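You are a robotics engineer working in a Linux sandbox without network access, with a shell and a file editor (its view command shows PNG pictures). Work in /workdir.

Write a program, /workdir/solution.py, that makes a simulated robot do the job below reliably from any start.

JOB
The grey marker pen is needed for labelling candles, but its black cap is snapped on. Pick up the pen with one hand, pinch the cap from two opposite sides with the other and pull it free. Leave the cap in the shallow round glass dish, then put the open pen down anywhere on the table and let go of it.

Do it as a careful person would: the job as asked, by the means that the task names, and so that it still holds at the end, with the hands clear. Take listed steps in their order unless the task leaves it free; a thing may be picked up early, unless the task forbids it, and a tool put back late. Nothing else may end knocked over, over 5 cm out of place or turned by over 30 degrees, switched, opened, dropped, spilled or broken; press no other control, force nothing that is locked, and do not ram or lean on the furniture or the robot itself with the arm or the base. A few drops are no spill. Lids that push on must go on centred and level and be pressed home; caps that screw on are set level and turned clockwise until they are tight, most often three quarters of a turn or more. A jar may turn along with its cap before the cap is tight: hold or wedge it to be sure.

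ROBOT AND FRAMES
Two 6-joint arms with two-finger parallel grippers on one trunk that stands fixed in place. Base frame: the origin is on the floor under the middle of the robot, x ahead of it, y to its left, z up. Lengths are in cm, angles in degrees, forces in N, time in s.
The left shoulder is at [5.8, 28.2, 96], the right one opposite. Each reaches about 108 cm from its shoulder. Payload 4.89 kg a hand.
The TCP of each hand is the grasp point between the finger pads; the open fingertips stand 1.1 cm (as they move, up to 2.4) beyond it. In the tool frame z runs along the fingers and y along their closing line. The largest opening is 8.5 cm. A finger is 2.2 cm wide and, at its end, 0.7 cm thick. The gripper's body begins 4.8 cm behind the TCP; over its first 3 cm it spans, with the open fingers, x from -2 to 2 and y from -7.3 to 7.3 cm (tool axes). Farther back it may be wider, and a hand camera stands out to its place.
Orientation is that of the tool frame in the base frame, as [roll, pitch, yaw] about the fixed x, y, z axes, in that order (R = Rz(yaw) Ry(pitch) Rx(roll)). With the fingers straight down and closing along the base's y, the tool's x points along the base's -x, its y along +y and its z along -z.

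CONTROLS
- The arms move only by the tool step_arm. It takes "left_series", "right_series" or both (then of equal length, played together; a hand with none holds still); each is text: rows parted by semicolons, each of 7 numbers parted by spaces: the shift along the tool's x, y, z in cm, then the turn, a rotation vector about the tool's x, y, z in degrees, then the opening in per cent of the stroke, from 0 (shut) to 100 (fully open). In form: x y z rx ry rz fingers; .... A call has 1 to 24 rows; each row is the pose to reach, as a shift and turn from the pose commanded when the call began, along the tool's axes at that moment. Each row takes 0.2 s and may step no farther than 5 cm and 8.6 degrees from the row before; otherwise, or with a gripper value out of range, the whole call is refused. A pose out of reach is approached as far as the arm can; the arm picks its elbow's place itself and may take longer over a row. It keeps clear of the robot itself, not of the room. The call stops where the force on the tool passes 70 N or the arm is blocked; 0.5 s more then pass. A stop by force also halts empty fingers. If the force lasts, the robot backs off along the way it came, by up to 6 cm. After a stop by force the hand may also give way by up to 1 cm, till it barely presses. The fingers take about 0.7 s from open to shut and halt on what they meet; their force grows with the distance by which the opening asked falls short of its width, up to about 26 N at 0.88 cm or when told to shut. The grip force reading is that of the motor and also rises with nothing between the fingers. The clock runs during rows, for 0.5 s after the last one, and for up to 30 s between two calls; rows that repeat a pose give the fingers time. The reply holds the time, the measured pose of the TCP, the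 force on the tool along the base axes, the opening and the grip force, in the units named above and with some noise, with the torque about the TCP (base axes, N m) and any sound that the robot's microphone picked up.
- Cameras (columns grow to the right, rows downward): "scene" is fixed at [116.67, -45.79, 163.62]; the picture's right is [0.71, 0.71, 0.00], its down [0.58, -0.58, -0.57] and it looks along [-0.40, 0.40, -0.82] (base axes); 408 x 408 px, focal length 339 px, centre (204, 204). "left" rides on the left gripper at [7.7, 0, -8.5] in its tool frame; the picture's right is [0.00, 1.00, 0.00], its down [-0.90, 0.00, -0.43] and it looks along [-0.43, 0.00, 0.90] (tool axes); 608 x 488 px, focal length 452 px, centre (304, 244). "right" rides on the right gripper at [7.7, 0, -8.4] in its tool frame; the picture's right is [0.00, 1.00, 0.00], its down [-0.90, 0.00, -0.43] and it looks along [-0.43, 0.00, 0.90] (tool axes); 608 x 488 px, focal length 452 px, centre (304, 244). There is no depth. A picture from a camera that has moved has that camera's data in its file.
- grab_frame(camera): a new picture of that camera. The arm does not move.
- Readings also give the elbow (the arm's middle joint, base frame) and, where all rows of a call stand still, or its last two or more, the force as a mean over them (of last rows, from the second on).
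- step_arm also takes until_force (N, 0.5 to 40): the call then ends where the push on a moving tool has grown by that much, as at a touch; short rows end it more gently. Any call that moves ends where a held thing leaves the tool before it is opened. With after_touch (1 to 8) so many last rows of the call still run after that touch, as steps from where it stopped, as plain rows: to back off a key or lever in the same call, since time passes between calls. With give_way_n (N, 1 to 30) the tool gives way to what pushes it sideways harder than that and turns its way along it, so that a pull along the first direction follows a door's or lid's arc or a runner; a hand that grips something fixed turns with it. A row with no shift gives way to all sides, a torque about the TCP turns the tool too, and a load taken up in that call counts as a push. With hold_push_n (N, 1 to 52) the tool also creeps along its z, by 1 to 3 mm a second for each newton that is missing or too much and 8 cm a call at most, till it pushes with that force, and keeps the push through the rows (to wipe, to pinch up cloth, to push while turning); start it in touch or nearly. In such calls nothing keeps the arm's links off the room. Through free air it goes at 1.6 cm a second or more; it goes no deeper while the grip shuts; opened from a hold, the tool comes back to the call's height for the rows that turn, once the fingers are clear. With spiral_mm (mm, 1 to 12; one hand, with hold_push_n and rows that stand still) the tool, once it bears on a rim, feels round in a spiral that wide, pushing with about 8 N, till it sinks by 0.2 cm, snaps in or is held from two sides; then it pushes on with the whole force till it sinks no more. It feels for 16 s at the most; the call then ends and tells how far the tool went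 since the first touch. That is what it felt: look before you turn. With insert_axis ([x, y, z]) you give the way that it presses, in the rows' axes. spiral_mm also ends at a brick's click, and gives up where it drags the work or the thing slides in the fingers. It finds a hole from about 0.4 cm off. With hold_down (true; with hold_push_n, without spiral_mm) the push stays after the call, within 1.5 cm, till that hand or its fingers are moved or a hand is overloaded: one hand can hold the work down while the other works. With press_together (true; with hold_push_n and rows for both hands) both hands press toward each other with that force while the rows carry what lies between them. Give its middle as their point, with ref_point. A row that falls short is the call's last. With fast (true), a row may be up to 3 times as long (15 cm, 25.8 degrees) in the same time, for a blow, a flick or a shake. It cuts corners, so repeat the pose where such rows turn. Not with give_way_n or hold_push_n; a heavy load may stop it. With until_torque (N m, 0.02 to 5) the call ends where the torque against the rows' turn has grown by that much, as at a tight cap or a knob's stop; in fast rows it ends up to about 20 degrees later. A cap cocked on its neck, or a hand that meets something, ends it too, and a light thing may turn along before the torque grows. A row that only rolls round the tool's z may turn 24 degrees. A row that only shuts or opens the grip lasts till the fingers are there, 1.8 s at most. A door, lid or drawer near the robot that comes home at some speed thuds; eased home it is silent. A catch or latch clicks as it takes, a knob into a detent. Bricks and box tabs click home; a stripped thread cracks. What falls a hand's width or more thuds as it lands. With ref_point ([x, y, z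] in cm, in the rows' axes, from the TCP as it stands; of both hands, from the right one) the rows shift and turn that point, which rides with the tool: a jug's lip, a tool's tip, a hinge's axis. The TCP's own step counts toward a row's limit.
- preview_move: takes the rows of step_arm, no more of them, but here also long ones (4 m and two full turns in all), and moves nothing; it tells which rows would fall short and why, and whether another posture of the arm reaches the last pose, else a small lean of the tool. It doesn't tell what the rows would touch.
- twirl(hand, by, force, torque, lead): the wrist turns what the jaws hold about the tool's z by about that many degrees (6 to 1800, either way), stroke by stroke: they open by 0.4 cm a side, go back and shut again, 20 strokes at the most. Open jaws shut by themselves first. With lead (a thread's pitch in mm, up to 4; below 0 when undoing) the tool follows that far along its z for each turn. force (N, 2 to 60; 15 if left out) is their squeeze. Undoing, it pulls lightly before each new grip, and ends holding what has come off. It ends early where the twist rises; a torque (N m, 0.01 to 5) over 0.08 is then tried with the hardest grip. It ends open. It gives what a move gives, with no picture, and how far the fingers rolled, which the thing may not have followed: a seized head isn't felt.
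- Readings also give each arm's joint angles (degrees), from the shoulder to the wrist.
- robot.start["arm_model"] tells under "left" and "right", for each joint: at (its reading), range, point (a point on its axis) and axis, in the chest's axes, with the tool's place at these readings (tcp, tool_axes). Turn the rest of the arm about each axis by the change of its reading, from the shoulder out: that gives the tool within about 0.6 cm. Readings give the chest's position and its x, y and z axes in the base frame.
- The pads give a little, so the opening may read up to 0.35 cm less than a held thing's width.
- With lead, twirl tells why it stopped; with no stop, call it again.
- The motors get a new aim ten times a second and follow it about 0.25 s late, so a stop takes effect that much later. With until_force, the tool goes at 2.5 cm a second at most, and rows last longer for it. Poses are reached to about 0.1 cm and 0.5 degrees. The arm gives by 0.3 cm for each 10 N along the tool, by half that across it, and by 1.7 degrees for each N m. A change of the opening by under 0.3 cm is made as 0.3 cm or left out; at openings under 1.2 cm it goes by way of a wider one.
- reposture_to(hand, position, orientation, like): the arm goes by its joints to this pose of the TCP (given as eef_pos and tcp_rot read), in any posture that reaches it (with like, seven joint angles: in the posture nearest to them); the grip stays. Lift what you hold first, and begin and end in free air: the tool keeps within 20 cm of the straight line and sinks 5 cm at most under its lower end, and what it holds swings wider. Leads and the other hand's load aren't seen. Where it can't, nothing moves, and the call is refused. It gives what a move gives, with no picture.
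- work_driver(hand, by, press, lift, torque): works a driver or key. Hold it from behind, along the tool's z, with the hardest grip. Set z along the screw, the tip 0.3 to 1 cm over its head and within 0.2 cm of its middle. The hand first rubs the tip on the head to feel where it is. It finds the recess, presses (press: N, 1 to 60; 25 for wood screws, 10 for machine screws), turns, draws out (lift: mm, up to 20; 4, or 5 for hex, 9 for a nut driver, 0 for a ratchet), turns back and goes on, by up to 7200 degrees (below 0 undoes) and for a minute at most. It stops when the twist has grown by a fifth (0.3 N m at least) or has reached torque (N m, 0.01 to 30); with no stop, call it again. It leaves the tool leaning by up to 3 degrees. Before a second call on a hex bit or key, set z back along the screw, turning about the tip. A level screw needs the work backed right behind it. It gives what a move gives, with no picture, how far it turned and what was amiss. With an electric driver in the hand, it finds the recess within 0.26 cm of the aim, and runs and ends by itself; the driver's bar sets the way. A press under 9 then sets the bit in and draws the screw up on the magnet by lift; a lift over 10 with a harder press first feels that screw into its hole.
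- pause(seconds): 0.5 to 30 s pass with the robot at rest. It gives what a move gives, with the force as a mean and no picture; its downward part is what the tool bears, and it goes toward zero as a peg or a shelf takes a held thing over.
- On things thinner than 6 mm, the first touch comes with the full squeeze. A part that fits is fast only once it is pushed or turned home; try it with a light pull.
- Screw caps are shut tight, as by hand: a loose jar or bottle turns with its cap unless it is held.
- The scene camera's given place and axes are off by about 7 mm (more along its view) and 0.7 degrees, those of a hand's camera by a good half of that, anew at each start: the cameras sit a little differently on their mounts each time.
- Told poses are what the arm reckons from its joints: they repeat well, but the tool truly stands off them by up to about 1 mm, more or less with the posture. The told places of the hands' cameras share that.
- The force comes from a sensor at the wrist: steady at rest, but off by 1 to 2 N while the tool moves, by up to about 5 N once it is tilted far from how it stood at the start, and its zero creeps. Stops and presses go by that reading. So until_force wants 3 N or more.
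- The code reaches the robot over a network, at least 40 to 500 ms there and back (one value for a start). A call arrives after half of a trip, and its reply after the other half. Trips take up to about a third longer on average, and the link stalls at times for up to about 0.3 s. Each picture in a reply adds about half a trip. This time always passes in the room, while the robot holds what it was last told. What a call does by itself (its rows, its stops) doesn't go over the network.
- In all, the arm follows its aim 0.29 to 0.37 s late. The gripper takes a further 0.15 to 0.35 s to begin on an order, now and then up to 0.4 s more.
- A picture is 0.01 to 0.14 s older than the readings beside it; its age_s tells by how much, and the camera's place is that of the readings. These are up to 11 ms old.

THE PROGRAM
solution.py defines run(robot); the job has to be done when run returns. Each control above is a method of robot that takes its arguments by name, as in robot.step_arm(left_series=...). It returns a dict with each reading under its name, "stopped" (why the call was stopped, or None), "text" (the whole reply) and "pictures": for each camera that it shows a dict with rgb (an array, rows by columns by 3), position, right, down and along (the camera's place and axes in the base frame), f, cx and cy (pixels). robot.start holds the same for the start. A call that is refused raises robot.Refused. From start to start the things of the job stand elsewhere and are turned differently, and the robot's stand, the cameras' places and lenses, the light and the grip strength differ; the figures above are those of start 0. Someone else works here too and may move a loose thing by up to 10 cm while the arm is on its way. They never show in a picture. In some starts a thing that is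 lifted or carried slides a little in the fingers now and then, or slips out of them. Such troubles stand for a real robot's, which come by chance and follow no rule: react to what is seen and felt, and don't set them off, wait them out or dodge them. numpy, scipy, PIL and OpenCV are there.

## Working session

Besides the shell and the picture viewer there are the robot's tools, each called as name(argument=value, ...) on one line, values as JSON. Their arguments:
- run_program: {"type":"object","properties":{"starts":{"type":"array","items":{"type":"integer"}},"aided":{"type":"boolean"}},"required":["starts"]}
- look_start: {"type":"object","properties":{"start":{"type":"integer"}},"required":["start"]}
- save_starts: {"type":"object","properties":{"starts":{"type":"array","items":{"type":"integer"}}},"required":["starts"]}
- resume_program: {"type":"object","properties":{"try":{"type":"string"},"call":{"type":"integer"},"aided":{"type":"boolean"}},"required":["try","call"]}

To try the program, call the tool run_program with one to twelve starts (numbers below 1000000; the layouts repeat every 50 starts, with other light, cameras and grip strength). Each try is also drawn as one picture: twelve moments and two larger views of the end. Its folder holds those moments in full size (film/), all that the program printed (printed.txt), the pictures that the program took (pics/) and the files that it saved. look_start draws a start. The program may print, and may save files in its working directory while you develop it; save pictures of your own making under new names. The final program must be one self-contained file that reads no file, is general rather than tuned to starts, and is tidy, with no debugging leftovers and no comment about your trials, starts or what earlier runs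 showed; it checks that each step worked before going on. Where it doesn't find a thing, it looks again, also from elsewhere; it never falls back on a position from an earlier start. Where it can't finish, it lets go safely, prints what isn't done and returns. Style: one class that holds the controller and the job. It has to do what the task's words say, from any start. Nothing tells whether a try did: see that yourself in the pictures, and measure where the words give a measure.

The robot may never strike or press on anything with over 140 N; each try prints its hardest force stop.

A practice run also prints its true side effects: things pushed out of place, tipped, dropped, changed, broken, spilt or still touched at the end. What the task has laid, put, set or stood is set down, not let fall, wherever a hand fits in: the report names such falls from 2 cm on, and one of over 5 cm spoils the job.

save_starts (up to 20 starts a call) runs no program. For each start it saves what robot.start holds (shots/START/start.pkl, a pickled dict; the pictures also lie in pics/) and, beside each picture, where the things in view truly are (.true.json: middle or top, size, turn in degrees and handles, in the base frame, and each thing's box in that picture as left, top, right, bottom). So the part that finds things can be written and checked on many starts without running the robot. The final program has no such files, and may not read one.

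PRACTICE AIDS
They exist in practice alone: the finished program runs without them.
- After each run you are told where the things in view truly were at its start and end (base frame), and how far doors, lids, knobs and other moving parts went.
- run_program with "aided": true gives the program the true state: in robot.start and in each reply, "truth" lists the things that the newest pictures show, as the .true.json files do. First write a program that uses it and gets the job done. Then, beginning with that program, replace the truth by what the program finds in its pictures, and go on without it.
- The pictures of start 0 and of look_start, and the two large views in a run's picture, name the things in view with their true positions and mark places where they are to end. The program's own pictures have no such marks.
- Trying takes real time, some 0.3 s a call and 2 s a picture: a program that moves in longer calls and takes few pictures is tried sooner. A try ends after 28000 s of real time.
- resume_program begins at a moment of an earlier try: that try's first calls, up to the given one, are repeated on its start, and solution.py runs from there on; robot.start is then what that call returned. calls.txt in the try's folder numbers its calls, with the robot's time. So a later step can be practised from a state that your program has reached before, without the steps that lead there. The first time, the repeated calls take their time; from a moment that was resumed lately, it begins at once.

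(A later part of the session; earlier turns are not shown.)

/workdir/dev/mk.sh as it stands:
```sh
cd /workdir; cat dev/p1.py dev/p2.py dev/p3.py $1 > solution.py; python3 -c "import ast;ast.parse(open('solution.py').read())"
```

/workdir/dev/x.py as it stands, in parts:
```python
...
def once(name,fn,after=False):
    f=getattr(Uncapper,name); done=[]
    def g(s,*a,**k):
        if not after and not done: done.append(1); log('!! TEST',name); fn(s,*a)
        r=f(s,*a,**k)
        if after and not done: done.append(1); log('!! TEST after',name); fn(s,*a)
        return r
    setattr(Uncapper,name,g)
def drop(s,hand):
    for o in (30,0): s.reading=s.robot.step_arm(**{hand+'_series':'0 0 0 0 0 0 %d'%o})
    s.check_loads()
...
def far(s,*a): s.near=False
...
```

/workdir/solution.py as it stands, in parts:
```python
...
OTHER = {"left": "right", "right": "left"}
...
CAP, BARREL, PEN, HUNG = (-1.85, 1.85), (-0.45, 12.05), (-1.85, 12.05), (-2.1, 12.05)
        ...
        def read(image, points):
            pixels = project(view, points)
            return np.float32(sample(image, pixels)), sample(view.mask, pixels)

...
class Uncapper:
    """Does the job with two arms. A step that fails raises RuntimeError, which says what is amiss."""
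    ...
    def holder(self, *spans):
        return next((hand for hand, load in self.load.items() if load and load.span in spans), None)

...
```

```bash
cd /workdir; sed -n 441,907p dev/p3.py
```

```text
    def swing(self, hand, q):
        """Move through free air to these joint angles."""
        if length(q - self.joints(hand)) > 1:
            tcps, axes, _ = forward(self.arms[hand], self.plan_path(hand, q))
            self.follow(hand, tcps, axes, 1.6 if self.holder(HUNG) == hand else 3.5)

    def travel(self, hand, tcp, axes):
        self.swing(hand, inverse(self.arms[hand], tcp, axes)[0])

    def make_way(self, hand, goal=None):
        """An empty hand goes to rest; a loaded one waits low over the table, well clear of the other's goal."""
        def cost(*q):
            q = np.stack(q, -1)
            tcp, axes, _ = forward(self.arms[hand], q)
            total = self.crowding(hand, q, OPEN, load) + self.spilling(hand, axes) + self.hazard(tcp + axes @ load.at)
            if goal:
                centres, radii, _ = robot_shape(other, inverse(other, *goal)[0], STROKE, self.load[OTHER[hand]])
                total += self.crowding(hand, q, OPEN, load, rival=(centres, radii + 7, None)) / 10
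            return total + length(q - self.joints(hand)) / 50

        load, other = self.load[hand], self.arms[OTHER[hand]]
        self.swing(hand, self.cheapest(cost, [self.joints(hand)], [10] * 6, "make way")[:, 0] if load else REST)

    def fingers(self, hand, opening):
        self.opening[hand] = opening
        tcp, axes = self.pose(hand)
        self.send(hand, tcp[None], axes[None])

    def let_go(self, hand, away=None):
        """Open a little, so that what was held settles between the fingers, then wider, and leave."""
        self.load[hand] = None
        for opening in self.width(hand) + np.array([0.7, 1.6]):
            self.fingers(hand, opening)
        self.shift(hand, STANDOFF * (-self.pose(hand)[1][:, 2] if away is None else away))

    # Looking -----------------------------------------------------------------------------------

    def sweep(self, hand):
        """Pictures of the table along both arcs, from other places at each survey."""
        views, phase = [], (0, 0.4, -0.4)[self.surveys % 3]
        self.fingers(hand, STROKE)
        for step, *postures in ARCS:
            for k in range(-5, 6):
                q = np.r_[(k + phase) * step, postures[k % 2]] * [1, 1, 1, 1, 1, self.arms[hand].side]
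                if self.crowding(hand, q, STROKE, None) < 5:
                    self.swing(hand, q)
                    views.append(self.look(hand))
        self.swing(hand, REST)
        return views

    def survey(self, span=None):
        """Empty the hands and search the table for the dish and a part of the pen.

        Till something has been touched, it also calibrates the cameras and maps the table.
        """
        self.unload()
        views = [view for hand in OTHER for view in self.sweep(hand)]
        self.surveys += 1
        if self.untouched:
            self.first_views, self.mounts = views, calibrate(views)
            self.points = point_cloud(views)
            self.table = table_height(self.points)
        if not self.find_dish(views, (70, -60), (135, 50), 0.2) and not self.dish_stays(views):
            raise RuntimeError("the dish is not to be seen")
        if span:
            pen, score = find_part(views, (66, -55), (126, 50), self.table, span, self.novelty)
            if score < SURE:
                raise RuntimeError(NAMES[span] + " is not to be seen")
            self.lying[span] = pen
        if self.untouched:
            self.table = (self.table + self.dish[2] - DISH_HEIGHTS[1]) / 2
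            self.draw_map(self.lying[PEN])
        self.choose_way()

    def find_dish(self, views, low, high, doubt=0):
        """Note the dish's place if it shows clearly within this rectangle; gives whether it does."""
        z = self.table + DISH_HEIGHTS[1] if doubt else self.dish[2]
        dish, score = find_rim(views, low, high, z, doubt)
        found = score > (0.32 if len(views) > 8 else 0.42)
        if found:
            self.dish = dish
        return found

    def dish_stays(self, views):
        """Whether the dish is at its last place; a faint match is enough for that."""
        if self.dish is None:
            return False
        dish, score = climb(lambda centres: rim_scores(views, centres), self.dish, (0.4, 0.4, 0), 6, 150)
        return score > 0.19 and length(dish - self.dish) < 0.8

    def look_at(self, hand, pen, span, inward, distance):
        if not self.load[hand]:
            self.fingers(hand, OPEN)
        views = []
        for tcp, axes in self.plan_look(hand, pen, span, inward, distance):
            self.travel(hand, tcp, axes)
            views.append(self.look(hand, self.load[hand]))
        return views

    def inspect_lying(self, hand, span, inward):
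        """Measure a lying part from near by; gives whether it is there. If not, search from farther off."""
        expected = self.lying[span]
        views = self.look_at(hand, expected, span, inward, NEAR)
        pen, score = fit_pen(views, expected, span, 0.7, UP, self.table)
        if score + self.novelty(pen[None], span)[0] > SURE and departure(pen, expected, span) < 3:
            self.lying[span] = toward_mouth(views, pen) if span == CAP else pen
            return True
        views += self.look_at(hand, expected, span, inward, FAR)
        middle = stretch(expected, span).mean(0)[:2]
        self.lying[span], score = find_part(views, middle - 22, middle + 22, self.table, span, self.novelty)
        if score < SURE:
            del self.lying[span]
        return False

    def inspect_held(self, giver, inward):
        """Measure how the pen sits in one hand, with the other hand's camera."""
        load, expected, (tcp, axes) = self.load[giver], self.held_pose(giver), self.pose(giver)
        views = self.look_at(OTHER[giver], expected, load.span, inward, NEAR)
        pads = tcp + axes[:, 2] * (fingertip(2 * PEN_RADIUS) - 0.8)
        guesses = (expected, best_swing(views, expected, load.span, pads, axes[:, 1]))
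        fits = [fit_pen(views, guess, load.span, 0.6, axes[:, 1]) for guess in guesses]
        pen, score = max(fits, key=lambda fit: fit[1])
        if score > 0.4:
            self.hold(giver, pen, load.span, load.grip._replace(spot=dot(pads - pen[:3], heading(*pen[3:]))))
        if score < 0.55 or departure(pen, expected, load.span) > 4:
            raise RuntimeError("the pen does not sit in the %s hand as it did" % giver)
        return pen

    def inspect_dish(self, hand):
        """Measure the dish's place, following it if it has been moved; gives the last views."""
        for distance in (NEAR, FAR, NEAR):
            place, bearing = self.dish, yaw_dip(self.dish - self.arms[hand].base)[0]
            views = self.look_at(hand, np.r_[place, bearing, 0], (-4, 4), 1, distance)
            if self.dish_stays(views):
                return views
            self.find_dish(views, place[:2] - 17, place[:2] + 17)
        self.survey()
        raise RuntimeError("the dish has been moved")

    def hover(self, hand, plan):
        """Go to the first of some poses planned for the dish, see that it is still there, and give the rest."""
        poses, _ = plan(hand, self.load[hand])
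        self.travel(hand, *poses[0])
        if not self.dish_stays([self.look(hand)]):
            self.inspect_dish(hand)
            poses, _ = plan(hand, self.load[hand])
            self.travel(hand, *poses[0])
        return poses[1:]

    def sight_seat(self, hand):
        """Where the hand must go to seat its cap, as its camera shows cap and pen; it cannot tell their heights."""
        view, (tcp, axes) = self.look(hand), self.pose(hand)
        for each, load in self.load.items():
            shift = best_shift(view, self.held_pose(each), load.span, axes[:, 1], (1.5, 0.5), 0.03)
            load.at += shift @ self.pose(each)[1]
        return tcp + self.held_pose(OTHER[hand])[:3] - self.held_pose(hand)[:3]

    # Handling ----------------------------------------------------------------------------------

    def pinch(self, hand, tcp, axes, grip):
        """Close in on a grip from the standoff, or down to the table, and shut the fingers."""
        opening, self.untouched = self.opening[hand], False
        self.straight(hand, tcp - 2.2 * axes[:, 2], axes)
        if self.straight(hand, tcp, axes, 0.3, until_force=5):
            self.shift(hand, 0.08 * UP)
        if length(self.pose(hand)[0] - tcp) < 0.85:
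            self.fingers(hand, 0)
            if -0.35 < self.width(hand) - girth(grip) < 0.6:
                return
        self.fingers(hand, opening)
        self.straight(hand, tcp - STANDOFF * axes[:, 2], axes)
        raise RuntimeError("the %s hand has missed its grip" % hand)

    def pick(self, hand, span, wish):
        pen, other = self.lying[span], OTHER[hand]
        self.misses[hand, wish] += 1
        grip, tcp, axes, _ = self.plan_grip(hand, pen, wish, self.shape(other, self.load[other]), True)
        self.fingers(hand, girth(grip) + PLAY)
        self.travel(hand, tcp - STANDOFF * axes[:, 2], axes)
        if length(best_shift(self.look(hand), pen, span, heading(pen[3] + 90, 0), (3.5, 3.5), 0.08)) > 0.9:
            raise RuntimeError(NAMES[span] + " has been moved")
        self.pinch(hand, tcp, axes, grip)
        self.hold(hand, self.lying.pop(span), span, grip)
        self.misses.clear()
        self.shift(hand, 5 * UP, 1.0)

    def choose_grip(self, span):
        """The best hand, grip and pose for a lying part; what has failed before comes last."""
        shifts = {(hand, grip): 15 for hand in OTHER for grip in (CAP_SHIFTS if span == CAP else PEN_SHIFTS)}
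        least, best = np.inf, None
        for (hand, wish), drawback in (self.grips(span) | shifts).items():
            drawback += 6 * self.misses[hand, wish] + 8 * bool(self.load[hand])
            with contextlib.suppress(RuntimeError):
                if drawback < least:
                    _, tcp, axes, cost = self.plan_grip(hand, self.lying[span], wish, self.resting(OTHER[hand]), True)
                    if cost + drawback < least:
                        least, best = cost + drawback, (hand, wish, (tcp, axes))
        return best

    def fetch(self, span):
        """Pick a part up, or else find it, or else shift it to where a grip that suits the job can get it."""
        choice = span in self.lying and self.choose_grip(span)
        if choice:
            hand, wish, goal = choice
            if self.load[hand]:
                self.lay(hand)
            self.make_way(OTHER[hand], goal)
            if self.inspect_lying(hand, span, wish.inward):
                self.pick(hand, span, wish)
                if (hand, wish) not in self.grips(span):
                    self.lay(hand)
        elif span in self.lying:
            self.misses[span] += 1
            hand = self.helper if self.load[self.bringer] else self.bringer
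            if self.misses[span] > 1 or self.inspect_lying(hand, span, 1):
                del self.lying[span]
                raise RuntimeError(NAMES[span] + " is out of reach")
        else:
            self.survey(span)

    def present(self, giver, wish):
        """Hold the pen out for the other hand's grip; gives the pen's pose, and that hand's."""
        goal = self.plan_handover(giver, wish)
        self.make_way(OTHER[giver], goal)
        self.travel(giver, *goal)
        pen = self.inspect_held(giver, wish.inward)
        return pen, *self.plan_grip(OTHER[giver], pen, wish, self.shape(giver), False)[1:3]

    def join(self, giver, wish):
        """Grip the pen with the other hand too."""
        taker = OTHER[giver]
        pen, tcp, axes = self.present(giver, wish)
        self.travel(taker, tcp - STANDOFF * axes[:, 2], axes)
        self.pinch(taker, tcp, axes, wish)
        self.hold(taker, pen, self.load[giver].span, wish)

    def pass_on(self, giver, wish):
        self.join(giver, wish)
        self.let_go(giver)
        self.swing(giver, REST)

    def set_down(self, hand, tcp, axes):
        """Lower the load from the standoff above this pose till it touches, as far as the arm has room, and let go."""
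        lower = tcp - UP * np.arange(0, 2.6, 0.25)[:, None]
        costs = self.crowding(hand, inverse(self.arms[hand], lower, axes)[0], 1.0, None, landing=True)
        self.straight(hand, tcp + UP, axes, 1.5)
        if self.straight(hand, lower[np.argmax(np.r_[costs[2:], BLOCKED] >= BLOCKED)], axes, 0.25, until_force=3):
            self.shift(hand, 0.1 * UP)
        self.note_lying(hand, self.load[hand].span)
        self.let_go(hand, UP)

    def lay(self, hand):
        """Lay the load on bare table; gives the hand that did it. Held from behind, a pen would not lie flat."""
        if self.holds(hand, END_GRIP) and self.misses[END_GRIP] < 3:
            self.misses[END_GRIP] += 1
            self.pass_on(hand, MIDDLE_GRIP)
            hand = OTHER[hand]
        self.make_way(OTHER[hand])
        tcp, axes = self.plan_laying(hand)
        self.travel(hand, tcp + STANDOFF * UP, axes)
        self.set_down(hand, tcp, axes)
        return hand

    def thread(self, hand, axis):
        """Try to slide the cap over the pen's neck, up to its seat; gives whether it got there.

        A dry run comes first: it must meet nothing, and push neither part back in the fingers.
        """
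        self.straight(hand, self.sight_seat(hand) - 3 * axis, None, 0.8)
        seat = self.sight_seat(hand)
        self.straight(hand, seat - 2.8 * axis, None, 0.8)
        if self.straight(hand, seat - 0.15 * axis, None, 0.15, until_force=4):
            return False
        self.straight(hand, seat - 3 * axis, None, 0.5)
        if length(self.sight_seat(hand) - seat) > 0.25:
            return False
        touched = self.straight(hand, seat + 0.9 * axis, None, 0.15, until_force=4)
        return touched and abs(dot(self.pose(hand)[0] - seat, axis)) < 0.5

    def hang_cap(self, hand):
        """Slide the cap back over the nib, trying higher and lower if need be, and leave it there unsnapped."""
        holder, pen = OTHER[hand], self.held_pose(OTHER[hand])
        if departure(self.held_pose(hand), np.r_[pen[:3] - PULL * heading(*pen[3:]), pen[3:]], CAP) > 1:
            pen, tcp, axes = self.present(holder, self.load[hand].grip)
            self.travel(hand, tcp - PULL * heading(*pen[3:]), axes)
        axis = heading(*pen[3:])
        across = np.cross(axis, self.pose(hand)[1][:, 1]) @ self.pose(holder)[1]
        for rise in np.diff([0, 0, 1, -1, 2, -2, 3, -3, 4, -4, 0]):
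            self.load[holder].at += 0.25 * rise * across
            if self.thread(hand, axis):
                self.shift(hand, -0.6 * axis, 0.3)
                self.shift(hand, 0.4 * axis, 0.3)
                self.load[holder].span = HUNG
                self.let_go(hand)
                self.swing(hand, REST)
                return
            self.shift(hand, -3 * axis, 0.8)
        self.shift(hand, -4 * axis)
        self.lay(hand)
        raise RuntimeError("the cap does not go over the nib")

    def shows_parting(self, hand):
        """Whether the camera of the hand that has pulled at the cap shows the open pen left behind."""
        view, scores = self.look(hand), []
        for holder, span in ((OTHER[hand], BARREL), (hand, PEN)):
            pen = self.held_pose(holder)[None]
            scores.append(pen_scores([view], pen[:, :3], heading(*pen[:, 3:].T), span, 0.25)[0])
        return scores[0] > scores[1]

    def pull_cap(self):
        """With both hands on the pen, pull the cap straight off."""
        puller = self.bringer if self.near else self.helper
        self.shift(puller, -PULL * heading(*self.held_pose(puller)[3:]), 0.4)
        if self.holder(PEN) and not self.shows_parting(puller):
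            self.let_go(OTHER[puller])
            raise RuntimeError("the cap has not come off")
        self.note_parting()

    def place_cap(self, hand):
        """Set the cap down in the dish; gives whether it is then seen there."""
        self.set_down(hand, *self.hover(hand, self.plan_placing)[0])
        return self.cap_arrived(hand, self.inspect_dish(hand))

    def tip_cap(self, hand):
        """Carry the cap to the dish on the nib and let it slide off; gives whether it is then seen there."""
        for tcp, axes in self.hover(hand, self.plan_tipping):
            self.straight(hand, tcp, axes, 0.8)
        self.load[hand].span = BARREL
        back, views = heading(*self.held_pose(hand)[3:]), []
        for way in (4 * back, 3 * back + 2 * UP):
            self.shift(hand, way)
            views.append(self.look(hand))
        return self.cap_arrived(hand, views)

    def in_dish(self, cap):
        return length(cap[:2] - self.dish[:2]) < DISH_RADII[1] - 0.7 and cap[2] < self.table + 3

    def shows_cap_in_dish(self, views):
        cap, score = find_part(views, self.dish[:2] - 6, self.dish[:2] + 6, self.floor(self.dish), CAP, self.novelty)
        return score > SURE and self.in_dish(cap) and self.dish_stays(views)

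    def cap_arrived(self, hand, views):
        """Whether these views, or else new ones, show the cap in the dish."""
        self.lying.pop(CAP, None)
        return self.shows_cap_in_dish(views) or self.shows_cap_in_dish(self.inspect_dish(hand))

    # The job -----------------------------------------------------------------------------------

    def choose_way(self):
        """Choose the bringer, and whether its fingers reach the dish."""
        level = np.zeros(5)
        for self.near, span, grip, plan in ((True, CAP, CAP_GRIP, self.plan_placing),
                                            (False, HUNG, END_GRIP, self.plan_tipping)):
            load = as_load(level, span, grip, *grip_pose(level, grip, 0))
            cost, self.bringer = min((self.dish_cost(plan, hand, load), hand) for hand in OTHER)
            self.helper = OTHER[self.bringer]
            if cost < EASY:
                return

    def grips(self, span):
        """The hands and grips with which the job can go on from a lying part, each with its drawback."""
        middle = MIDDLE_GRIP._replace(inward=-1)
        if span == PEN:
            holder, puller = (self.helper, self.bringer) if self.near else (self.bringer, self.helper)
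            return {(holder, REAR_GRIP): 3, (holder, middle): 9 * self.untouched, (puller, TIP_GRIP): 12}
        if span != CAP:
            return {(self.helper, MIDDLE_GRIP): 0, (self.helper, middle): 0}
        if self.near:
            return {(self.bringer, CAP_GRIP): 0, (self.bringer, CAP_GRIP._replace(spot=0.25, inward=-1)): 0}
        return {(self.helper, TIP_GRIP): 0, (self.helper, CAP_GRIP): 3}

    def uncap(self):
        """Take the next action toward pulling the cap off; gives whether it is off."""
        if self.holder(CAP, BARREL) or BARREL in self.lying:
            return True
        if not self.holder(PEN):
            self.fetch(PEN)
        elif self.load[self.bringer]:
            self.pass_on(self.bringer, REAR_GRIP if self.near else TIP_GRIP)
        else:
            self.join(self.helper, CAP_GRIP if self.near else END_GRIP)
            self.pull_cap()
        return False

    def deliver_cap(self):
        """Take the next action toward leaving the cap in the dish; gives whether it is there."""
        hung = self.holder(HUNG) or HUNG in self.lying
        if not (hung or self.holder(CAP) or CAP in self.lying):
            self.survey(CAP)
            return self.in_dish(self.lying[CAP])
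        if self.near and not hung:
            if self.holder(CAP):
                return self.place_cap(self.holder(CAP))
            self.fetch(CAP)
        elif self.holds(self.bringer, END_GRIP):
            if hung:
                return self.tip_cap(self.bringer)
            if self.holder(CAP):
                self.hang_cap(self.helper)
            else:
                self.fetch(CAP)
        elif self.holds(self.helper, MIDDLE_GRIP) and not self.load[self.bringer]:
            self.pass_on(self.helper, END_GRIP)
        else:
            self.unload()
            self.fetch(HUNG if hung else BARREL)
        return False

    def put_pen_down(self):
        """Take the next action toward laying the open pen down; gives whether it is seen to lie on the table."""
        if not self.holder(BARREL):
            self.fetch(BARREL)
            return False
        hand = self.lay(self.holder(BARREL))
        inward = np.sign(dot(heading(*self.lying[BARREL][3:]), self.pose(hand)[1][:, 0]))
        lies = self.inspect_lying(hand, BARREL, int(inward)) and self.lying[BARREL][2] < self.table + 1.5
        self.swing(hand, REST)
        return lies

    def regroup(self):
        """After a setback, leave the pen to one hand and get both hands into free air."""
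        if all(load and load.span != CAP for load in self.load.values()):
            self.let_go(self.bringer)
        for hand, load in self.load.items():
            if self.crowding(hand, self.joints(hand), self.width(hand), load) >= BLOCKED:
                self.shift(hand, 2 * UP - 4 * self.pose(hand)[1][:, 2], 1.0)

    def unload(self):
        """Lay down what is held, the cap first, and withdraw both arms."""
        while any(self.load.values()):
            self.lay(self.holder(CAP) or self.holder(PEN, HUNG, BARREL))
        for hand in OTHER:
            self.swing(hand, REST)

    def start_afresh(self):
        self.unload()
        if self.distances is not None:
            self.choose_way()

    def attempt(self, action):
        """Run an action and give its result; a setback is noted and printed."""
        try:
            self.regroup()
            return action()
        except (RuntimeError, self.robot.Refused) as setback:
            print("Setback: %s." % setback)
            self.setbacks.append(str(setback))
            return False

    def work(self):
        """Take the steps in turn, going on from how things are; after three like setbacks, with empty hands."""
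        actions = 0
        while self.steps and actions + 8 * self.surveys < PATIENCE:
            actions += 1
            if self.attempt(self.steps[0][1]):
                self.steps.pop(0)
            elif self.setbacks[-3:] == self.setbacks[-1:] * 3 != []:
                self.setbacks.clear()
                self.attempt(self.start_afresh)
        if self.steps:
            for _ in range(5):
                self.attempt(self.unload)
            print("Not done: " + "; ".join(lack for lack, _ in self.steps) + ".")


def run(robot):
    Uncapper(robot).work()
```

```bash
cd /workdir; cat dev/dbg.py; echo ------; cat dev/x.py; echo -----; cat /tmp/sub.py; cat /tmp/t38.py; cat /tmp/t37.py
```

```text
import pickle, time, traceback, json, glob
np.set_printoptions(precision=2, suppress=True, linewidth=170)
LOG = open('log.txt', 'w', buffering=1); FITS = []; _print = print
def log(*a): _print(*a, file=LOG)
def print(*a): _print(*a); log('!!', *a)
class Spy:
    def __init__(s, robot): s.r = robot; s.start = robot.start; s.Refused = robot.Refused; s.T = {}; s.n = 0; s.t = 0; s.seen = {}
    def grab_frame(s, **k):
        r = s.r.grab_frame(**k); s.n += 1
        for t in r.get('truth', []):
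            if t['name'] not in ('marker pen', 'marker cap', 'glass dish'): continue
            c = np.array(t['centre']); old = s.T.get(t['name'])
            if old is None or length(old - c) > .25:
                log('      truth', s.n, t['name'], c, t.get('yaw'), t.get('tilt')); s.T[t['name']] = c
            s.seen[t['name']] = (s.n, c, t.get('yaw'), t.get('tilt'))
        return r
    def __getattr__(s, name):
        def call(**k):
            r = getattr(s.r, name)(**k); s.n += 1; s.t = r['time_s']; h = 'left' if 'left_series' in k else 'right'
            extra = [l[:110] for l in r['text'].split('\n') if not l.startswith(('left_', 'right_', 'chest', 'time_s', 'stopped')) and 'joints allow' not in l]
            if r['stopped'] or extra: log('    >>', s.n, h, str(r['stopped'])[:70], extra, r[h + '_eef_pos'], 'F', r[h + '_contact_force'], 'w', r['left_gripper_width'], r['right_gripper_width'])
            return r
        return call
STOP = [None]; RESUME = []; STATES = {}; ACT = [None]
def save(s):
    d = {k: v for k, v in s.__dict__.items() if k not in ('robot', 'reading', 'steps', 'points', 'distances', 'bare', 'inland', 'load', 'misses', 'first_views')}
    d['load'] = {h: l and dict(l.__dict__, grip=tuple(l.grip)) for h, l in s.load.items()}; d['left_steps'] = len(s.steps)
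    STATES[s.robot.n] = pickle.dumps(d); pickle.dump(STATES, open('states.pkl', 'wb'))
def restore(u, run, n, maprun=None):
    d = pickle.loads(pickle.load(open('/workdir/runs/%s/states.pkl' % run, 'rb'))[n]); u.steps = u.steps[-d.pop('left_steps'):]
    d['load'] = {h: l and SimpleNamespace(**dict(l, grip=Grip(*l['grip']))) for h, l in d['load'].items()}; u.__dict__.update(d)
    m = pickle.load(open('/workdir/runs/%s/map1.pkl' % (maprun or run), 'rb')); u.points = m[0].astype(float); u.draw_map(m[1] if len(m) > 1 else np.zeros(5)); u.robot.n = n; u.untouched = False
    if len(m) > 2:
        for num, hand, mount, q in m[2]:
            f = [p for p in sorted(glob.glob('/workdir/runs/%s/pics/*.png' % (maprun or run)), key=lambda p: int(p.split('/')[-1].split('_')[0])) if '/000_' not in p][num - 1][:-4]; j = json.load(open(f + '.json')); j['rgb'] = cv2.imread(f + '.png')[..., ::-1].copy()
            v = make_view(hand, j, u.mounts[hand], [robot_shape(u.arms[h], *q[h], None) for h in OTHER]); v.n = num; v.q = q; v.mount = mount; u.first_views.append(v)
def trace(name):
    f = getattr(Uncapper, name)
    def g(s, *a, **k):
        log('[%d t=%.0f] %s' % (s.robot.n, s.robot.t, name), *[NAMES.get(x, x) if not isinstance(x, Grip) else x.spot for x in a if isinstance(x, (str, int, tuple))]); save(s)
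        if name == STOP[0]: raise SystemExit
        r = f(s, *a, **k); save(s)
        if name == 'survey':
            log('  table %.2f' % s.table, 'dish', s.dish); s.untouched and pickle.dump((s.points.astype(np.float32), s.lying[PEN], [(v.pic, v.hand, v.mount, v.q) for v in s.first_views]), open('map1.pkl', 'wb'))
        if name in ('pinch',): log('  w', s.width('left'), s.width('right'), 'F', s.reading['left_contact_force'], s.reading['right_contact_force'])
        return r
    setattr(Uncapper, name, g)
for n in 'survey pick join pinch set_down place_cap hang_cap thread tip_cap lay unload inspect_dish inspect_lying'.split():
    if hasattr(Uncapper, n): trace(n)
_ch = Uncapper.cheapest
def cheapest(cost, starts, spread, what, rounds=22, count=240):
    c = max([climb(lambda t: -cost(*t.T), s, spread, rounds, count) for s in starts], key=lambda p: p[1])[0][:, None]; v = cost(*c)[0]; most = BLOCKED
    if len(c) < 12 and not what.startswith('look') or v > 12: log('  plan', what, c[:, 0] if len(c) < 12 else '', 'cost %.1f' % v)
    if v >= most: raise RuntimeError("there is no room or reach to " + what)
    return c
Uncapper.cheapest = staticmethod(cheapest)
_look = Uncapper.look
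def look(s, hand, load=None):
    v = _look(s, hand, load); PICS[0] += 1; v.pic = PICS[0]; v.n = s.robot.n; v.mount = s.mounts[hand].copy(); v.q = {h: (s.joints(h), s.width(h)) for h in OTHER}; return v
Uncapper.look = look
DEPTH = [0]; PICS = [0]
def errors(pen, span):
    T = SPY[0].seen; out = ''
    if pen is None: return out
    ax = heading(*pen[3:])
    for name, at in (('marker pen', 5.8), ('marker cap', span[0] - CAP[0])):
        if name in T and T[name][0] > SPY[0].n - 4 and span != (CAP if name == 'marker pen' else BARREL):
            e = pen[:3] + at * ax - T[name][1]
            out += ' | %s al %.2f ac %.2f' % (name[7:], e @ ax, length(e - ax * (e @ ax)))
            if name == 'marker pen' or span == CAP: out += ' yaw %.0f dip %.0f' % ((pen[3] - T[name][2] + 90 + 180) % 360 - 180, pen[4] - 90 + T[name][3])
    return out
def shown(f):
    def g(*a, **k):
        DEPTH[0] += 1
        try: r = f(*a, **k)
        finally: DEPTH[0] -= 1
        if not DEPTH[0]:
            span = a[2] if f.__name__ == "fit_pen" else a[4]
            log('  ', f.__name__, r[0], '%.2f' % r[1], errors(r[0], span) if f.__name__ != 'find_rim' else '')
            FITS.append((f.__name__, [(v.n, v.hand, v.mount if hasattr(v, 'mount') else None, v.q) for v in a[0]], a[1:5], r, dict(SPY[0].seen)))
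            pickle.dump(FITS, open('fits.pkl', 'wb'))
        return r
    return g
find_rim, find_part, fit_pen = shown(find_rim), shown(find_part), shown(fit_pen)
SPY = []
_run = run
def run(robot):
    spy = Spy(robot); SPY.append(spy); t0 = time.process_time()
    try:
        if RESUME:
            spy.start = dict(pickle.load(open('/workdir/shots/%d/start.pkl' % (int(RESUME[0].split('start')[1]) % 50), 'rb')), **robot.start)
            u = Uncapper(spy); restore(u, *RESUME); (ACT[0] or Uncapper.work)(u)
        else: _run(spy)
    except SystemExit: pass
    except Exception: (log(traceback.format_exc()), _print('CRASH'))
    spy.grab_frame(camera='scene'); print('end calls %d t %.0f cpu %.0f' % (spy.n, spy.t, time.process_time() - t0))
_sight = Uncapper.sight_seat
def sight_seat(s, hand):
    old = s.pose(hand)[0] + s.held_pose(OTHER[hand])[:3] - s.held_pose(hand)[:3]; r = _sight(s, hand); log('   sight', r, 'moved', (r - old) @ turned('ZY', *s.held_pose(hand)[3:])); return r
Uncapper.sight_seat = sight_seat
_bs = best_shift
def best_shift(view, pen, span, across, reach, step):
    r = _bs(view, pen, span, across, reach, step)
    if step > .05: log('   glance', r)
    return r
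_ds = Uncapper.dish_stays
def dish_stays(s, views):
    r = _ds(s, views); log('   stays', len(views), r, s.dish is not None and '%.2f' % climb(lambda c: rim_scores(views, c), s.dish, (0.4, 0.4, 0), 6, 150)[1]); return r
Uncapper.dish_stays = dish_stays
_ih = Uncapper.inspect_held
def inspect_held(s, giver, inward):
    old = s.held_pose(giver)
    try: return _ih(s, giver, inward)
    finally:
        d = departure(old, s.held_pose(giver), s.load[giver].span) if s.load[giver] else 0
        if d > .7: log('!! slid %.1f' % d, (s.held_pose(giver) - old))
Uncapper.inspect_held = inspect_held
------
def which(robot):
    for n in list(range(54))+[100,101]:
        s=pickle.load(open('/workdir/shots/%d/start.pkl'%n,'rb'))
        if length(np.subtract(s['left_eef_pos'],robot.start['left_eef_pos']))<.06 and length(np.subtract(s['right_eef_pos'],robot.start['right_eef_pos']))<.06: return n
def once(name,fn,after=False):
    f=getattr(Uncapper,name); done=[]
    def g(s,*a,**k):
        if not after and not done: done.append(1); log('!! TEST',name); fn(s,*a)
        r=f(s,*a,**k)
        if after and not done: done.append(1); log('!! TEST after',name); fn(s,*a)
        return r
    setattr(Uncapper,name,g)
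def drop(s,hand):
    for o in (30,0): s.reading=s.robot.step_arm(**{hand+'_series':'0 0 0 0 0 0 %d'%o})
    s.check_loads()
def dshift(v):
    def f(s,*a): s.dish=s.dish+v
    return f
def pshift(v):
    def f(s,*a): s.lying[PEN]=s.lying[PEN]+v
    return f
def far(s,*a): s.near=False
TESTS={33:lambda:once('uncap',dshift([-3.5,1,0]),True),34:lambda:once('survey',pshift([-3,7,0,25,0]),True),35:lambda:once('uncap',far,True),
 3:lambda:once('tip_cap',lambda s,h:drop(s,s.holder(HUNG))),4:lambda:once('hang_cap',lambda s,h:drop(s,OTHER[h])),9:lambda:once('hang_cap',lambda s,h:drop(s,h))}
_run2=run
def run(robot):
    n=which(robot); log('start',n); TESTS.get(n,lambda:0)(); _run2(robot)
-----
def sub(f,a,b):
    s=open(f).read(); assert s.count(a)==1,(s.count(a),a); open(f,'w').write(s.replace(a,b))
P1,P2,P3='/workdir/dev/p1.py','/workdir/dev/p2.py','/workdir/dev/p3.py'
import numpy as np,time
from scipy.spatial import cKDTree
def dot(a,b): return (a*b).sum(-1)
c=np.random.rand(240,26,62,3)*50+50; o=np.random.rand(55,3)*50+50; r=np.random.rand(55)*4; un=np.random.rand(240,26,62)
def a():
    near, others = np.float32(c), np.float32(np.swapaxes(o, -1, -2))
    squares = np.float32(dot(near, near) - un)[..., None] + (others ** 2).sum(-2, keepdims=True)
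    return (np.sqrt(np.maximum(squares - 2 * near @ others, 0)) - np.float32(r)).min(-1)
def b():
    x,y,z=np.float32(np.moveaxis(c,-1,0)).copy(); u=np.float32(un); g=np.inf
    for (p,q,s),rad in zip(np.float32(o),np.float32(r)):
        g=np.minimum(g,np.sqrt(np.maximum((x-p)**2+(y-q)**2+(z-s)**2-u,0))-rad)
    return g
def d():
    near=np.ascontiguousarray(np.moveaxis(c,-1,0),np.float32); u=np.float32(un); g=np.inf
    for p,rad in zip(np.float32(o),np.float32(r)):
        g=np.minimum(g,np.sqrt(np.maximum(sum((near[k]-p[k])**2 for k in range(3))-u,0))-rad)
    return g
for f in (a,b,d):
    t=time.process_time(); [f() for _ in range(5)]; print(f.__name__,(time.process_time()-t)/5, np.abs(f()-a()).max())
t=time.process_time(); [np.linalg.norm(c,axis=-1) for _ in range(5)]; print('norm',(time.process_time()-t)/5)
t=time.process_time(); [np.sqrt(np.einsum('...k,...k',c,c)) for _ in range(5)]; print('einsum',(time.process_time()-t)/5)
exec(open('dev/sim.py').read()); verbose(); Uncapper.shows_cap_in_dish=lambda s,v:True; toward_mouth=lambda v,p:p
import cProfile,pstats
u=frommap(sys.argv[1]); u.choose_way(); pr=cProfile.Profile(); pr.enable(); u.work(); pr.disable()
st=pstats.Stats(pr); st.sort_stats('cumtime').print_stats(22)
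```

```bash
cd /workdir; python3 - <<'EOF'
s=open('dev/x.py').read()
a=s.index('def far('); b=s.index('_run2=run')
s=s[:a]+'''def far(s,*a):
    def no(s,h,l): raise RuntimeError('there is no room or reach to set the cap in the dish')
    Uncapper.plan_placing=no
TESTS={35:lambda:once('pull_cap',far,True),
 3:lambda:once('tip_cap',lambda s,h:drop(s,s.holder(HUNG))),4:lambda:once('hang_cap',lambda s,h:drop(s,OTHER[h])),9:lambda:once('hang_cap',lambda s,h:drop(s,h)),
 10:lambda:once('place_cap',lambda s,h:drop(s,h)),11:lambda:once('inspect_held',lambda s,h,i:drop(s,h)),12:lambda:once('place_cap',lambda s,h:drop(s,OTHER[h]))}
'''+s[b:]
open('dev/x.py','w').write(s)
EOF
sh dev/mk.sh "dev/dbg.py dev/x.py"; python3 -c "import ast;ast.parse(open('/workdir/solution.py').read())"; free -m
```

```text
               total        used        free      shared  buff/cache   available
Mem:            3984         391        3474          13         357        3592
Swap:              0           0           0
```

run_program(starts=[3,9,35,10,11,12], aided=true)

```text
start 3: the program ran to its end; ended at 683 s after 270 calls; force stops 0; side effects: none; picture: runs/048_start3/film.png
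truly, at the start (base frame, cm): marker pen middle [97.0, 2.2, 85.0], turned 0.0 degrees; glass dish middle [116.9, -21.1, 76.7], turned -165.0 degrees; round scale tare key middle [81.4, -27.7, 77.8], slid to -0.0 (shut 0.0, open 0.1); round scale power key middle [81.2, -36.2, 77.8], slid to -0.0 (shut 0.0, open 0.1); tall steel jug middle [90.7, -13.6, 82.1], turned -29.0 degrees; round scale middle [87.7, -32.1, 76.9], turned -92.0 degrees; bar spoon middle [92.1, -48.9, 88.8], turned -116.0 degrees; marker cap middle [96.9, 8.0, 85.0], turned 0.0 degrees
truly, at the end (base frame, cm): marker pen middle [87.9, 20.8, 76.5], turned -32.0 degrees; glass dish middle [116.9, -21.1, 76.7], turned -165.0 degrees; bar spoon middle [92.1, -48.9, 88.8], turned -116.0 degrees; shallow plastic cup middle [81.8, -57.1, 77.1], turned -90.0 degrees; round scale power key middle [81.2, -36.2, 77.8], slid to -0.0 (shut 0.0, open 0.1); small steel jug middle [91.1, -54.2, 81.1], turned 67.0 degrees
truly, parts that move: round scale tare key slides from 0 (shut) to 1 (open) mm: -0 at the start, -0 to -0 on the way, -0 at the end; round scale power key slides from 0 (shut) to 1 (open) mm: -0 at the start, -0 to -0 on the way, -0 at the end; thermometer trigger slides from 0 (shut) to 5 (open) mm: -0 at the start, -0 to -0 on the way, -0 at the end
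Setback: the pen has slipped from the right hand.
end calls 270 t 682 cpu 139

start 9: the program ran to its end; ended at 1219 s after 520 calls; force stops 0; side effects: none; picture: runs/048_start9/film.png
truly, at the start (base frame, cm): marker pen middle [102.0, 2.2, 85.0], turned 0.0 degrees; glass dish middle [119.0, -0.2, 76.7], turned -135.0 degrees; round scale tare key middle [86.4, -27.7, 77.8], slid to -0.0 (shut 0.0, open 0.1); round scale power key middle [86.2, -36.2, 77.8], slid to -0.0 (shut 0.0, open 0.1); round scale middle [92.7, -32.1, 76.9], turned -92.0 degrees
truly, at the end (base frame, cm): marker pen middle [85.6, -0.1, 76.5], turned 0.0 degrees; glass dish middle [119.0, -0.2, 76.7], turned -135.0 degrees; bar spoon middle [97.1, -48.9, 88.8], turned -116.0 degrees; shallow plastic cup middle [86.8, -57.1, 77.1], turned -90.0 degrees; round scale power key middle [86.2, -36.2, 77.8], slid to -0.0 (shut 0.0, open 0.1)
truly, parts that move: round scale tare key slides from 0 (shut) to 1 (open) mm: -0 at the start, -0 to -0 on the way, -0 at the end; round scale power key slides from 0 (shut) to 1 (open) mm: -0 at the start, -0 to -0 on the way, -0 at the end
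Setback: the cap has slipped from the right hand.
end calls 520 t 1218 cpu 236

start 35: the program ran to its end; ended at 592 s after 283 calls; force stops 0; side effects: none; picture: runs/048_start35/film.png
truly, at the start (base frame, cm): marker pen middle [97.0, -2.8, 85.0], turned 0.0 degrees; glass dish middle [110.0, -29.9, 76.7], turned -90.0 degrees; round scale tare key middle [81.4, -32.7, 77.8], slid to -0.0 (shut 0.0, open 0.1); round scale power key middle [81.2, -41.2, 77.8], slid to -0.0 (shut 0.0, open 0.1); tall steel jug middle [90.7, -18.6, 82.1], turned -29.0 degrees; round scale middle [87.7, -37.1, 76.9], turned -92.0 degrees; marker cap middle [96.9, 3.0, 85.0], turned 0.0 degrees; hot plate plug middle [99.7, 43.0, 83.8], turned 90.0 degrees
truly, at the end (base frame, cm): marker pen middle [87.9, 15.7, 76.5], turned -35.0 degrees; glass dish middle [110.0, -29.9, 76.7], turned -90.0 degrees; bar spoon middle [92.1, -53.9, 88.8], turned -116.0 degrees; round scale power key middle [81.2, -41.2, 77.8], slid to -0.0 (shut 0.0, open 0.1); shallow plastic cup middle [81.8, -62.1, 77.1], turned -90.0 degrees; round scale tare key middle [81.4, -32.7, 77.8], slid to -0.0 (shut 0.0, open 0.1); small steel jug middle [91.1, -59.2, 81.1], turned 67.0 degrees
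truly, parts that move: round scale tare key slides from 0 (shut) to 1 (open) mm: -0 at the start, -0 to -0 on the way, -0 at the end; round scale power key slides from 0 (shut) to 1 (open) mm: -0 at the start, -0 to -0 on the way, -0 at the end; thermometer trigger slides from 0 (shut) to 5 (open) mm: -0 at the start, -0 to -0 on the way, -0 at the end
Setback: there is no room or reach to set the cap in the dish.
Setback: there is no room or reach to set the cap in the dish.
Setback: there is no room or reach to set the cap in the dish.
Setback: the left hand has missed its grip.
end calls 283 t 592 cpu 134

start 10: the program ran to its end; ended at 319 s after 171 calls; force stops 0; side effects: none; picture: runs/048_start10/film.png
truly, at the start (base frame, cm): marker pen middle [92.0, -2.8, 85.0], turned 0.0 degrees; glass dish middle [105.0, -29.9, 76.7], turned -90.0 degrees; round scale tare key middle [76.4, -32.7, 77.8], slid to -0.0 (shut 0.0, open 0.1); round scale power key middle [76.2, -41.2, 77.8], slid to -0.0 (shut 0.0, open 0.1); tall steel jug middle [85.7, -18.6, 82.1], turned -29.0 degrees; round scale middle [82.7, -37.1, 76.9], turned -92.0 degrees; bar spoon middle [87.1, -53.9, 88.8], turned -116.0 degrees; wick holder middle [100.6, -19.7, 86.5], turned -78.0 degrees; card stand middle [97.0, -34.8, 77.7], turned -34.0 degrees; wick middle [100.5, -19.5, 84.5], turned -90.0 degrees; small steel jug middle [86.1, -59.2, 81.1], turned 67.0 degrees; grey candle jar middle [100.5, -19.5, 81.1], turned -90.0 degrees; shallow plastic cup middle [76.8, -62.1, 77.1], turned -90.0 degrees; glass beaker middle [98.6, -50.4, 79.6], turned -80.0 degrees
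truly, at the end (base frame, cm): marker pen middle [83.4, 15.3, 76.5], turned -30.0 degrees; glass dish middle [105.0, -29.9, 76.7], turned -90.0 degrees; bar spoon middle [87.1, -53.9, 88.8], turned -116.0 degrees; round scale power key middle [76.2, -41.2, 77.8], slid to -0.0 (shut 0.0, open 0.1); small steel jug middle [86.1, -59.2, 81.1], turned 67.0 degrees; shallow plastic cup middle [76.8, -62.1, 77.1], turned -90.0 degrees; round scale tare key middle [76.4, -32.7, 77.8], slid to -0.0 (shut 0.0, open 0.1); round scale middle [82.7, -37.1, 76.9], turned -92.0 degrees
truly, parts that move: round scale tare key slides from 0 (shut) to 1 (open) mm: -0 at the start, -0 to -0 on the way, -0 at the end; round scale power key slides from 0 (shut) to 1 (open) mm: -0 at the start, -0 to -0 on the way, -0 at the end; thermometer trigger slides from 0 (shut) to 5 (open) mm: -0 at the start, -0 to -0 on the way, -0 at the end
Setback: the cap has slipped from the right hand.
end calls 171 t 319 cpu 77

start 11: the program ran to its end; ended at 414 s after 212 calls; force stops 0; side effects: none; picture: runs/048_start11/film.png
truly, at the start (base frame, cm): marker pen middle [102.0, 7.2, 85.0], turned 0.0 degrees; glass dish middle [115.0, -19.9, 76.7], turned -90.0 degrees; round scale tare key middle [86.4, -22.7, 77.8], slid to -0.0 (shut 0.0, open 0.1); marker cap middle [101.9, 13.0, 85.0], turned 0.0 degrees; round scale power key middle [86.2, -31.2, 77.8], slid to -0.0 (shut 0.0, open 0.1)
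truly, at the end (base frame, cm): marker pen middle [92.8, 25.7, 76.5], turned 150.0 degrees; glass dish middle [115.0, -19.9, 76.7], turned -90.0 degrees; bar spoon middle [97.1, -43.9, 88.8], turned -116.0 degrees; shallow plastic cup middle [86.8, -52.1, 77.1], turned -90.0 degrees
truly, parts that move: round scale tare key slides from 0 (shut) to 1 (open) mm: -0 at the start, -0 to -0 on the way, -0 at the end; round scale power key slides from 0 (shut) to 1 (open) mm: -0 at the start, -0 to -0 on the way, -0 at the end; thermometer trigger slides from 0 (shut) to 5 (open) mm: -0 at the start, -0 to -0 on the way, -0 at the end
Setback: the pen has slipped from the right hand.
end calls 212 t 414 cpu 98

start 12: the program ran to its end; ended at 429 s after 198 calls; force stops 0; side effects: none; picture: runs/048_start12/film.png
truly, at the start (base frame, cm): marker pen middle [97.0, 7.2, 85.0], turned 0.0 degrees; glass dish middle [110.0, -19.9, 76.7], turned -90.0 degrees; round scale power key middle [81.2, -31.2, 77.8], slid to -0.0 (shut 0.0, open 0.1); bar spoon middle [92.1, -43.9, 88.8], turned -116.0 degrees; round scale tare key middle [81.4, -22.7, 77.8], slid to -0.0 (shut 0.0, open 0.1); round scale middle [87.7, -27.1, 76.9], turned -92.0 degrees; small steel jug middle [91.1, -49.2, 81.1], turned 67.0 degrees; shallow plastic cup middle [81.8, -52.1, 77.1], turned -90.0 degrees; tall steel jug middle [90.7, -8.6, 82.1], turned -29.0 degrees; card stand middle [102.0, -24.8, 77.7], turned -34.0 degrees; glass beaker middle [103.6, -40.4, 79.6], turned -80.0 degrees; wick holder middle [104.6, -48.8, 86.5], turned -128.0 degrees; wick middle [104.2, -49.4, 84.2], turned -90.0 degrees; wick holder middle [105.6, -9.7, 86.5], turned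 -78.0 degrees; thermometer trigger middle [107.5, -31.7, 77.9], slid to -0.0 (shut 0.0, open 0.5); white candle jar middle [104.1, -49.4, 81.1], turned -90.0 degrees
truly, at the end (base frame, cm): marker pen middle [88.4, 25.4, 76.5], turned 144.0 degrees; glass dish middle [110.0, -19.9, 76.7], turned -90.0 degrees; bar spoon middle [92.1, -43.9, 88.8], turned -116.0 degrees; shallow plastic cup middle [81.8, -52.1, 77.1], turned -90.0 degrees; small steel jug middle [91.1, -49.2, 81.1], turned 67.0 degrees; round scale power key middle [81.2, -31.2, 77.8], slid to -0.0 (shut 0.0, open 0.1)
truly, parts that move: round scale power key slides from 0 (shut) to 1 (open) mm: -0 at the start, -0 to -0 on the way, -0 at the end; round scale tare key slides from 0 (shut) to 1 (open) mm: -0 at the start, -0 to -0 on the way, -0 at the end; thermometer trigger slides from 0 (shut) to 5 (open) mm: -0 at the start, -0 to -0 on the way, -0 at the end
end calls 198 t 428 cpu 94
```

```bash
cd /workdir; cat dev/sum.sh; for r in 3 9 35 10 11 12; do echo == $r; grep -E "truth.*cap" runs/048_start$r/log.txt | tail -1; grep -E "^!!" runs/048_start$r/log.txt | cut -c1-120; done; grep -E "^\[|^!!|plan" runs/048_start12/log.txt | cut -c1-130 | tail -40
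```

```text
# one-screen summary of runs
for r in "$@"; do d=/workdir/runs/$r; echo "== $r"; grep -h "^!!\|left the tool\|leant\|Traceback\|Error\|heard: [a-z, ]*\(thud\|snap\)" $d/log.txt | sed 's/stopped in row \([0-9]*\) ([a-z ]*): /r\1 /; s/  */ /g' | cut -c1-150 | head -${N:-14}; grep -h "truth.*marker cap" $d/log.txt | tail -1 | sed 's/  */ /g'; done
== 3
      truth 239 marker cap [115.9 -22.3  76.9] 117.0 90
!! TEST tip_cap
!! Setback: the pen has slipped from the right hand.
!! end calls 270 t 682 cpu 139
== 9
      truth 367 marker cap [117.5   2.1  77.5] -127.0 109
!! slid 1.3 [ 0.51 -0.9  -0.46  4.55 -1.99]
!! TEST hang_cap
!! Setback: the cap has slipped from the right hand.
!! slid 1.7 [ 0.44  1.13 -1.17  2.19 -6.7 ]
!! end calls 520 t 1218 cpu 236
== 35
      truth 246 marker cap [109.2 -30.5  77. ] 125.0 90
!! TEST after pull_cap
!! Setback: there is no room or reach to set the cap in the dish.
!! Setback: there is no room or reach to set the cap in the dish.
!! Setback: there is no room or reach to set the cap in the dish.
!! Setback: the left hand has missed its grip.
!! end calls 283 t 592 cpu 134
== 10
      truth 151 marker cap [105.5 -31.9  76.9] 118.0 90
!! TEST place_cap
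!! Setback: the cap has slipped from the right hand.
!! end calls 171 t 319 cpu 77
== 11
      truth 176 marker cap [114.  -19.7  77. ] -77.0 90
!! TEST inspect_held
!! Setback: the pen has slipped from the right hand.
!! end calls 212 t 414 cpu 98
== 12
      truth 162 marker cap [109.1 -20.8  77. ] -78.0 90
!! end calls 198 t 428 cpu 94
[0 t=0] survey the pen
[0 t=0] unload
  plan set the cap in the dish [ 90.07 -20.43 -34.15   8.85  32.97] cost 863.4
  plan set the cap in the dish [107.91 -21.43 -52.66  21.38  35.82] cost 17.9
  plan tip the cap into the dish [106.39 -20.86  -9.43 -55.52   2.42  30.76  40.92   1.69] cost 174.0
  plan tip the cap into the dish [111.34 -19.6   20.07   2.29   3.61  29.13  44.     0.04] cost 6.0
  plan take hold [-28.83   0.08   4.8   -0.01] cost 2.8
[98 t=139] inspect_lying right the pen -1
[103 t=183] pick right the pen 10.6
  plan take hold [-28.25   0.08   5.19  -0.01] cost 2.2
[106 t=188] pinch right 10.676902754185518
[110 t=198] join right -0.45
  plan pass the pen [ 87.39  28.29  79.4  -90.41  -7.42  60.64 -14.07] cost 8.1
  plan take hold [-13.67  -0.     0.08   0.  ] cost 1.5
[117 t=223] pinch left -0.45
[125 t=244] join left 10.4
  plan pass the pen [ 90.91  23.82  85.91 231.32 -17.    10.83  -3.51] cost 9.9
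  plan take hold [-3.54  0.   -0.31 -0.  ] cost 1.4
[134 t=271] pinch right 10.4
[138 t=282] hang_cap left
[138 t=282] thread left
[153 t=313] tip_cap right
  plan tip the cap into the dish [111.34 -19.59  20.14   2.24   3.52  29.08  44.01   0.04] cost 5.0
[164 t=338] inspect_dish right
[168 t=349] lay right
[168 t=349] join right 6.6
  plan pass the pen [  91.54   29.03   81.44 -134.23  -16.99  186.49    2.51] cost 11.0
  plan take hold [ 8.91 -0.    0.07  0.  ] cost 1.3
[176 t=378] pinch left 6.6
  plan lay the open pen down [  91.97   30.07 -126.31   -0.     -0.19] cost 1.9
[185 t=404] set_down left
[191 t=414] inspect_lying left the open pen 1
!! end calls 198 t 428 cpu 94
```

```bash
cd /workdir; grep -E "^\[|^!!|truth.*(cap|pen)" runs/048_start9/log.txt | cut -c1-110 | awk 'NR>8' | grep -v "pinch" | head -120
```

```text
      truth 117 marker pen [93.9 11.4 80.3] 49.0 106
      truth 117 marker cap [89.2  8.4 78.8] 49.0 106
!! slid 1.3 [ 0.51 -0.9  -0.46  4.55 -1.99]
[127 t=250] join right 10.4
      truth 132 marker pen [89.9 18.5 88. ] 56.0 107
      truth 132 marker cap [94.1 14.8 86.3] 56.0 107
!! TEST hang_cap
!! Setback: the cap has slipped from the right hand.
[141 t=292] lay left
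[141 t=292] join left 6.6
      truth 147 marker pen [88.1  1.5 87.5] 41.0 107
      truth 147 marker cap [93.9 27.7 76.5] 40.0 90
[159 t=350] set_down right
[167 t=370] inspect_lying left the cap -1
      truth 171 marker pen [85.6 -0.2 76.5] 1.0 90
[178 t=392] unload
[179 t=398] inspect_lying right the open pen 1
[184 t=412] pick right the open pen 6.6
[192 t=430] join right 10.4
      truth 197 marker pen [90.5 17.8 88. ] 41.0 107
[208 t=478] lay left
[208 t=478] join left 6.6
      truth 212 marker pen [88.   1.5 87.5] 26.0 108
[224 t=526] set_down right
[231 t=544] inspect_lying left the cap -1
      truth 235 marker pen [85.6 -0.2 76.5] 0.0 90
[237 t=560] pick left the cap 0
[246 t=583] lay left
[248 t=594] set_down left
[254 t=605] unload
[255 t=610] inspect_lying right the open pen 1
      truth 258 marker cap [81.   5.6 76.6] -180.0 90
[260 t=625] pick right the open pen 6.6
[267 t=643] join right 10.4
      truth 272 marker pen [91.1 20.5 88. ] 2.0 109
[284 t=700] inspect_lying right the cap 1
      truth 287 marker pen [91.6 26.2 81.3] 9.0 122
[289 t=713] pick right the cap -0.45
[297 t=729] hang_cap right
      truth 302 marker pen [ 87.9 -18.4  84.6] -154.0 107
      truth 302 marker cap [ 83.9 -29.7  88.9] 145.0 112
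      truth 304 marker cap [ 91.4 -27.8  93.2] -172.0 116
[305 t=768] thread right
      truth 306 marker cap [ 92.9 -27.3  81.7] 157.0 108
      truth 308 marker cap [ 91.9 -25.8  82.9] 157.0 108
      truth 312 marker cap [ 92.5 -26.5  82.7] 157.0 108
[313 t=783] thread right
      truth 314 marker cap [ 93.9 -29.   81.7] 157.0 108
      truth 316 marker cap [ 91.8 -25.7  82.8] 157.0 108
[319 t=792] thread right
      truth 320 marker cap [ 92.9 -27.8  81.9] 157.0 108
      truth 322 marker cap [ 91.9 -25.7  83.3] 157.0 108
      truth 326 marker cap [ 92.4 -26.6  82.9] 157.0 108
[327 t=808] thread right
      truth 328 marker cap [ 93.8 -29.   82. ] 157.0 108
      truth 330 marker cap [ 91.8 -25.4  82.6] 157.0 108
[333 t=819] thread right
      truth 334 marker cap [ 92.4 -26.5  82.1] 157.0 108
      truth 336 marker cap [ 91.8 -25.6  83.6] 157.0 108
[343 t=843] thread right
      truth 344 marker cap [ 91.3 -24.8  83.8] 158.0 108
      truth 346 marker cap [ 92.3 -26.2  82. ] 158.0 108
      truth 350 marker cap [ 91.8 -25.4  82.2] 158.0 108
[358 t=876] tip_cap left
      truth 361 marker pen [112.7   5.   86.9] 21.0 109
      truth 361 marker cap [117.8   1.9  84.7] -133.0 119
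      truth 367 marker pen [110.1   6.7  85.3] 1.0 131
      truth 367 marker cap [117.5   2.1  77.5] -127.0 109
      truth 369 marker pen [108.2   7.9  89.3] 1.0 131
[369 t=901] inspect_dish left
      truth 371 marker pen [109.3   7.1  86.6] 10.0 140
      truth 373 marker pen [106.2   0.9  85.4] -17.0 139
[373 t=914] survey the cap
[373 t=914] unload
[373 t=914] lay left
[373 t=914] join left 6.6
      truth 377 marker pen [88.5  2.4 86.3] -29.0 113
!! slid 1.7 [ 0.44  1.13 -1.17  2.19 -6.7 ]
[389 t=967] set_down right
      truth 400 marker pen [85.5 -0.3 76.5] 1.0 90
[493 t=1125] inspect_lying right the open pen 1
[498 t=1161] pick right the open pen 6.6
[506 t=1180] lay right
[507 t=1186] set_down right
[513 t=1198] inspect_lying right the open pen 1
!! end calls 520 t 1218 cpu 236
```

```bash
cd /workdir; cp dev/p1.py dev/p1_048.py; cp dev/p2.py dev/p2_048.py; cp dev/p3.py dev/p3_048.py; sh dev/mk.sh dev/dbg.py; df -h /workdir | tail -1
```

```text
/dev/vda        252G  5.9G   76G   8% /
```

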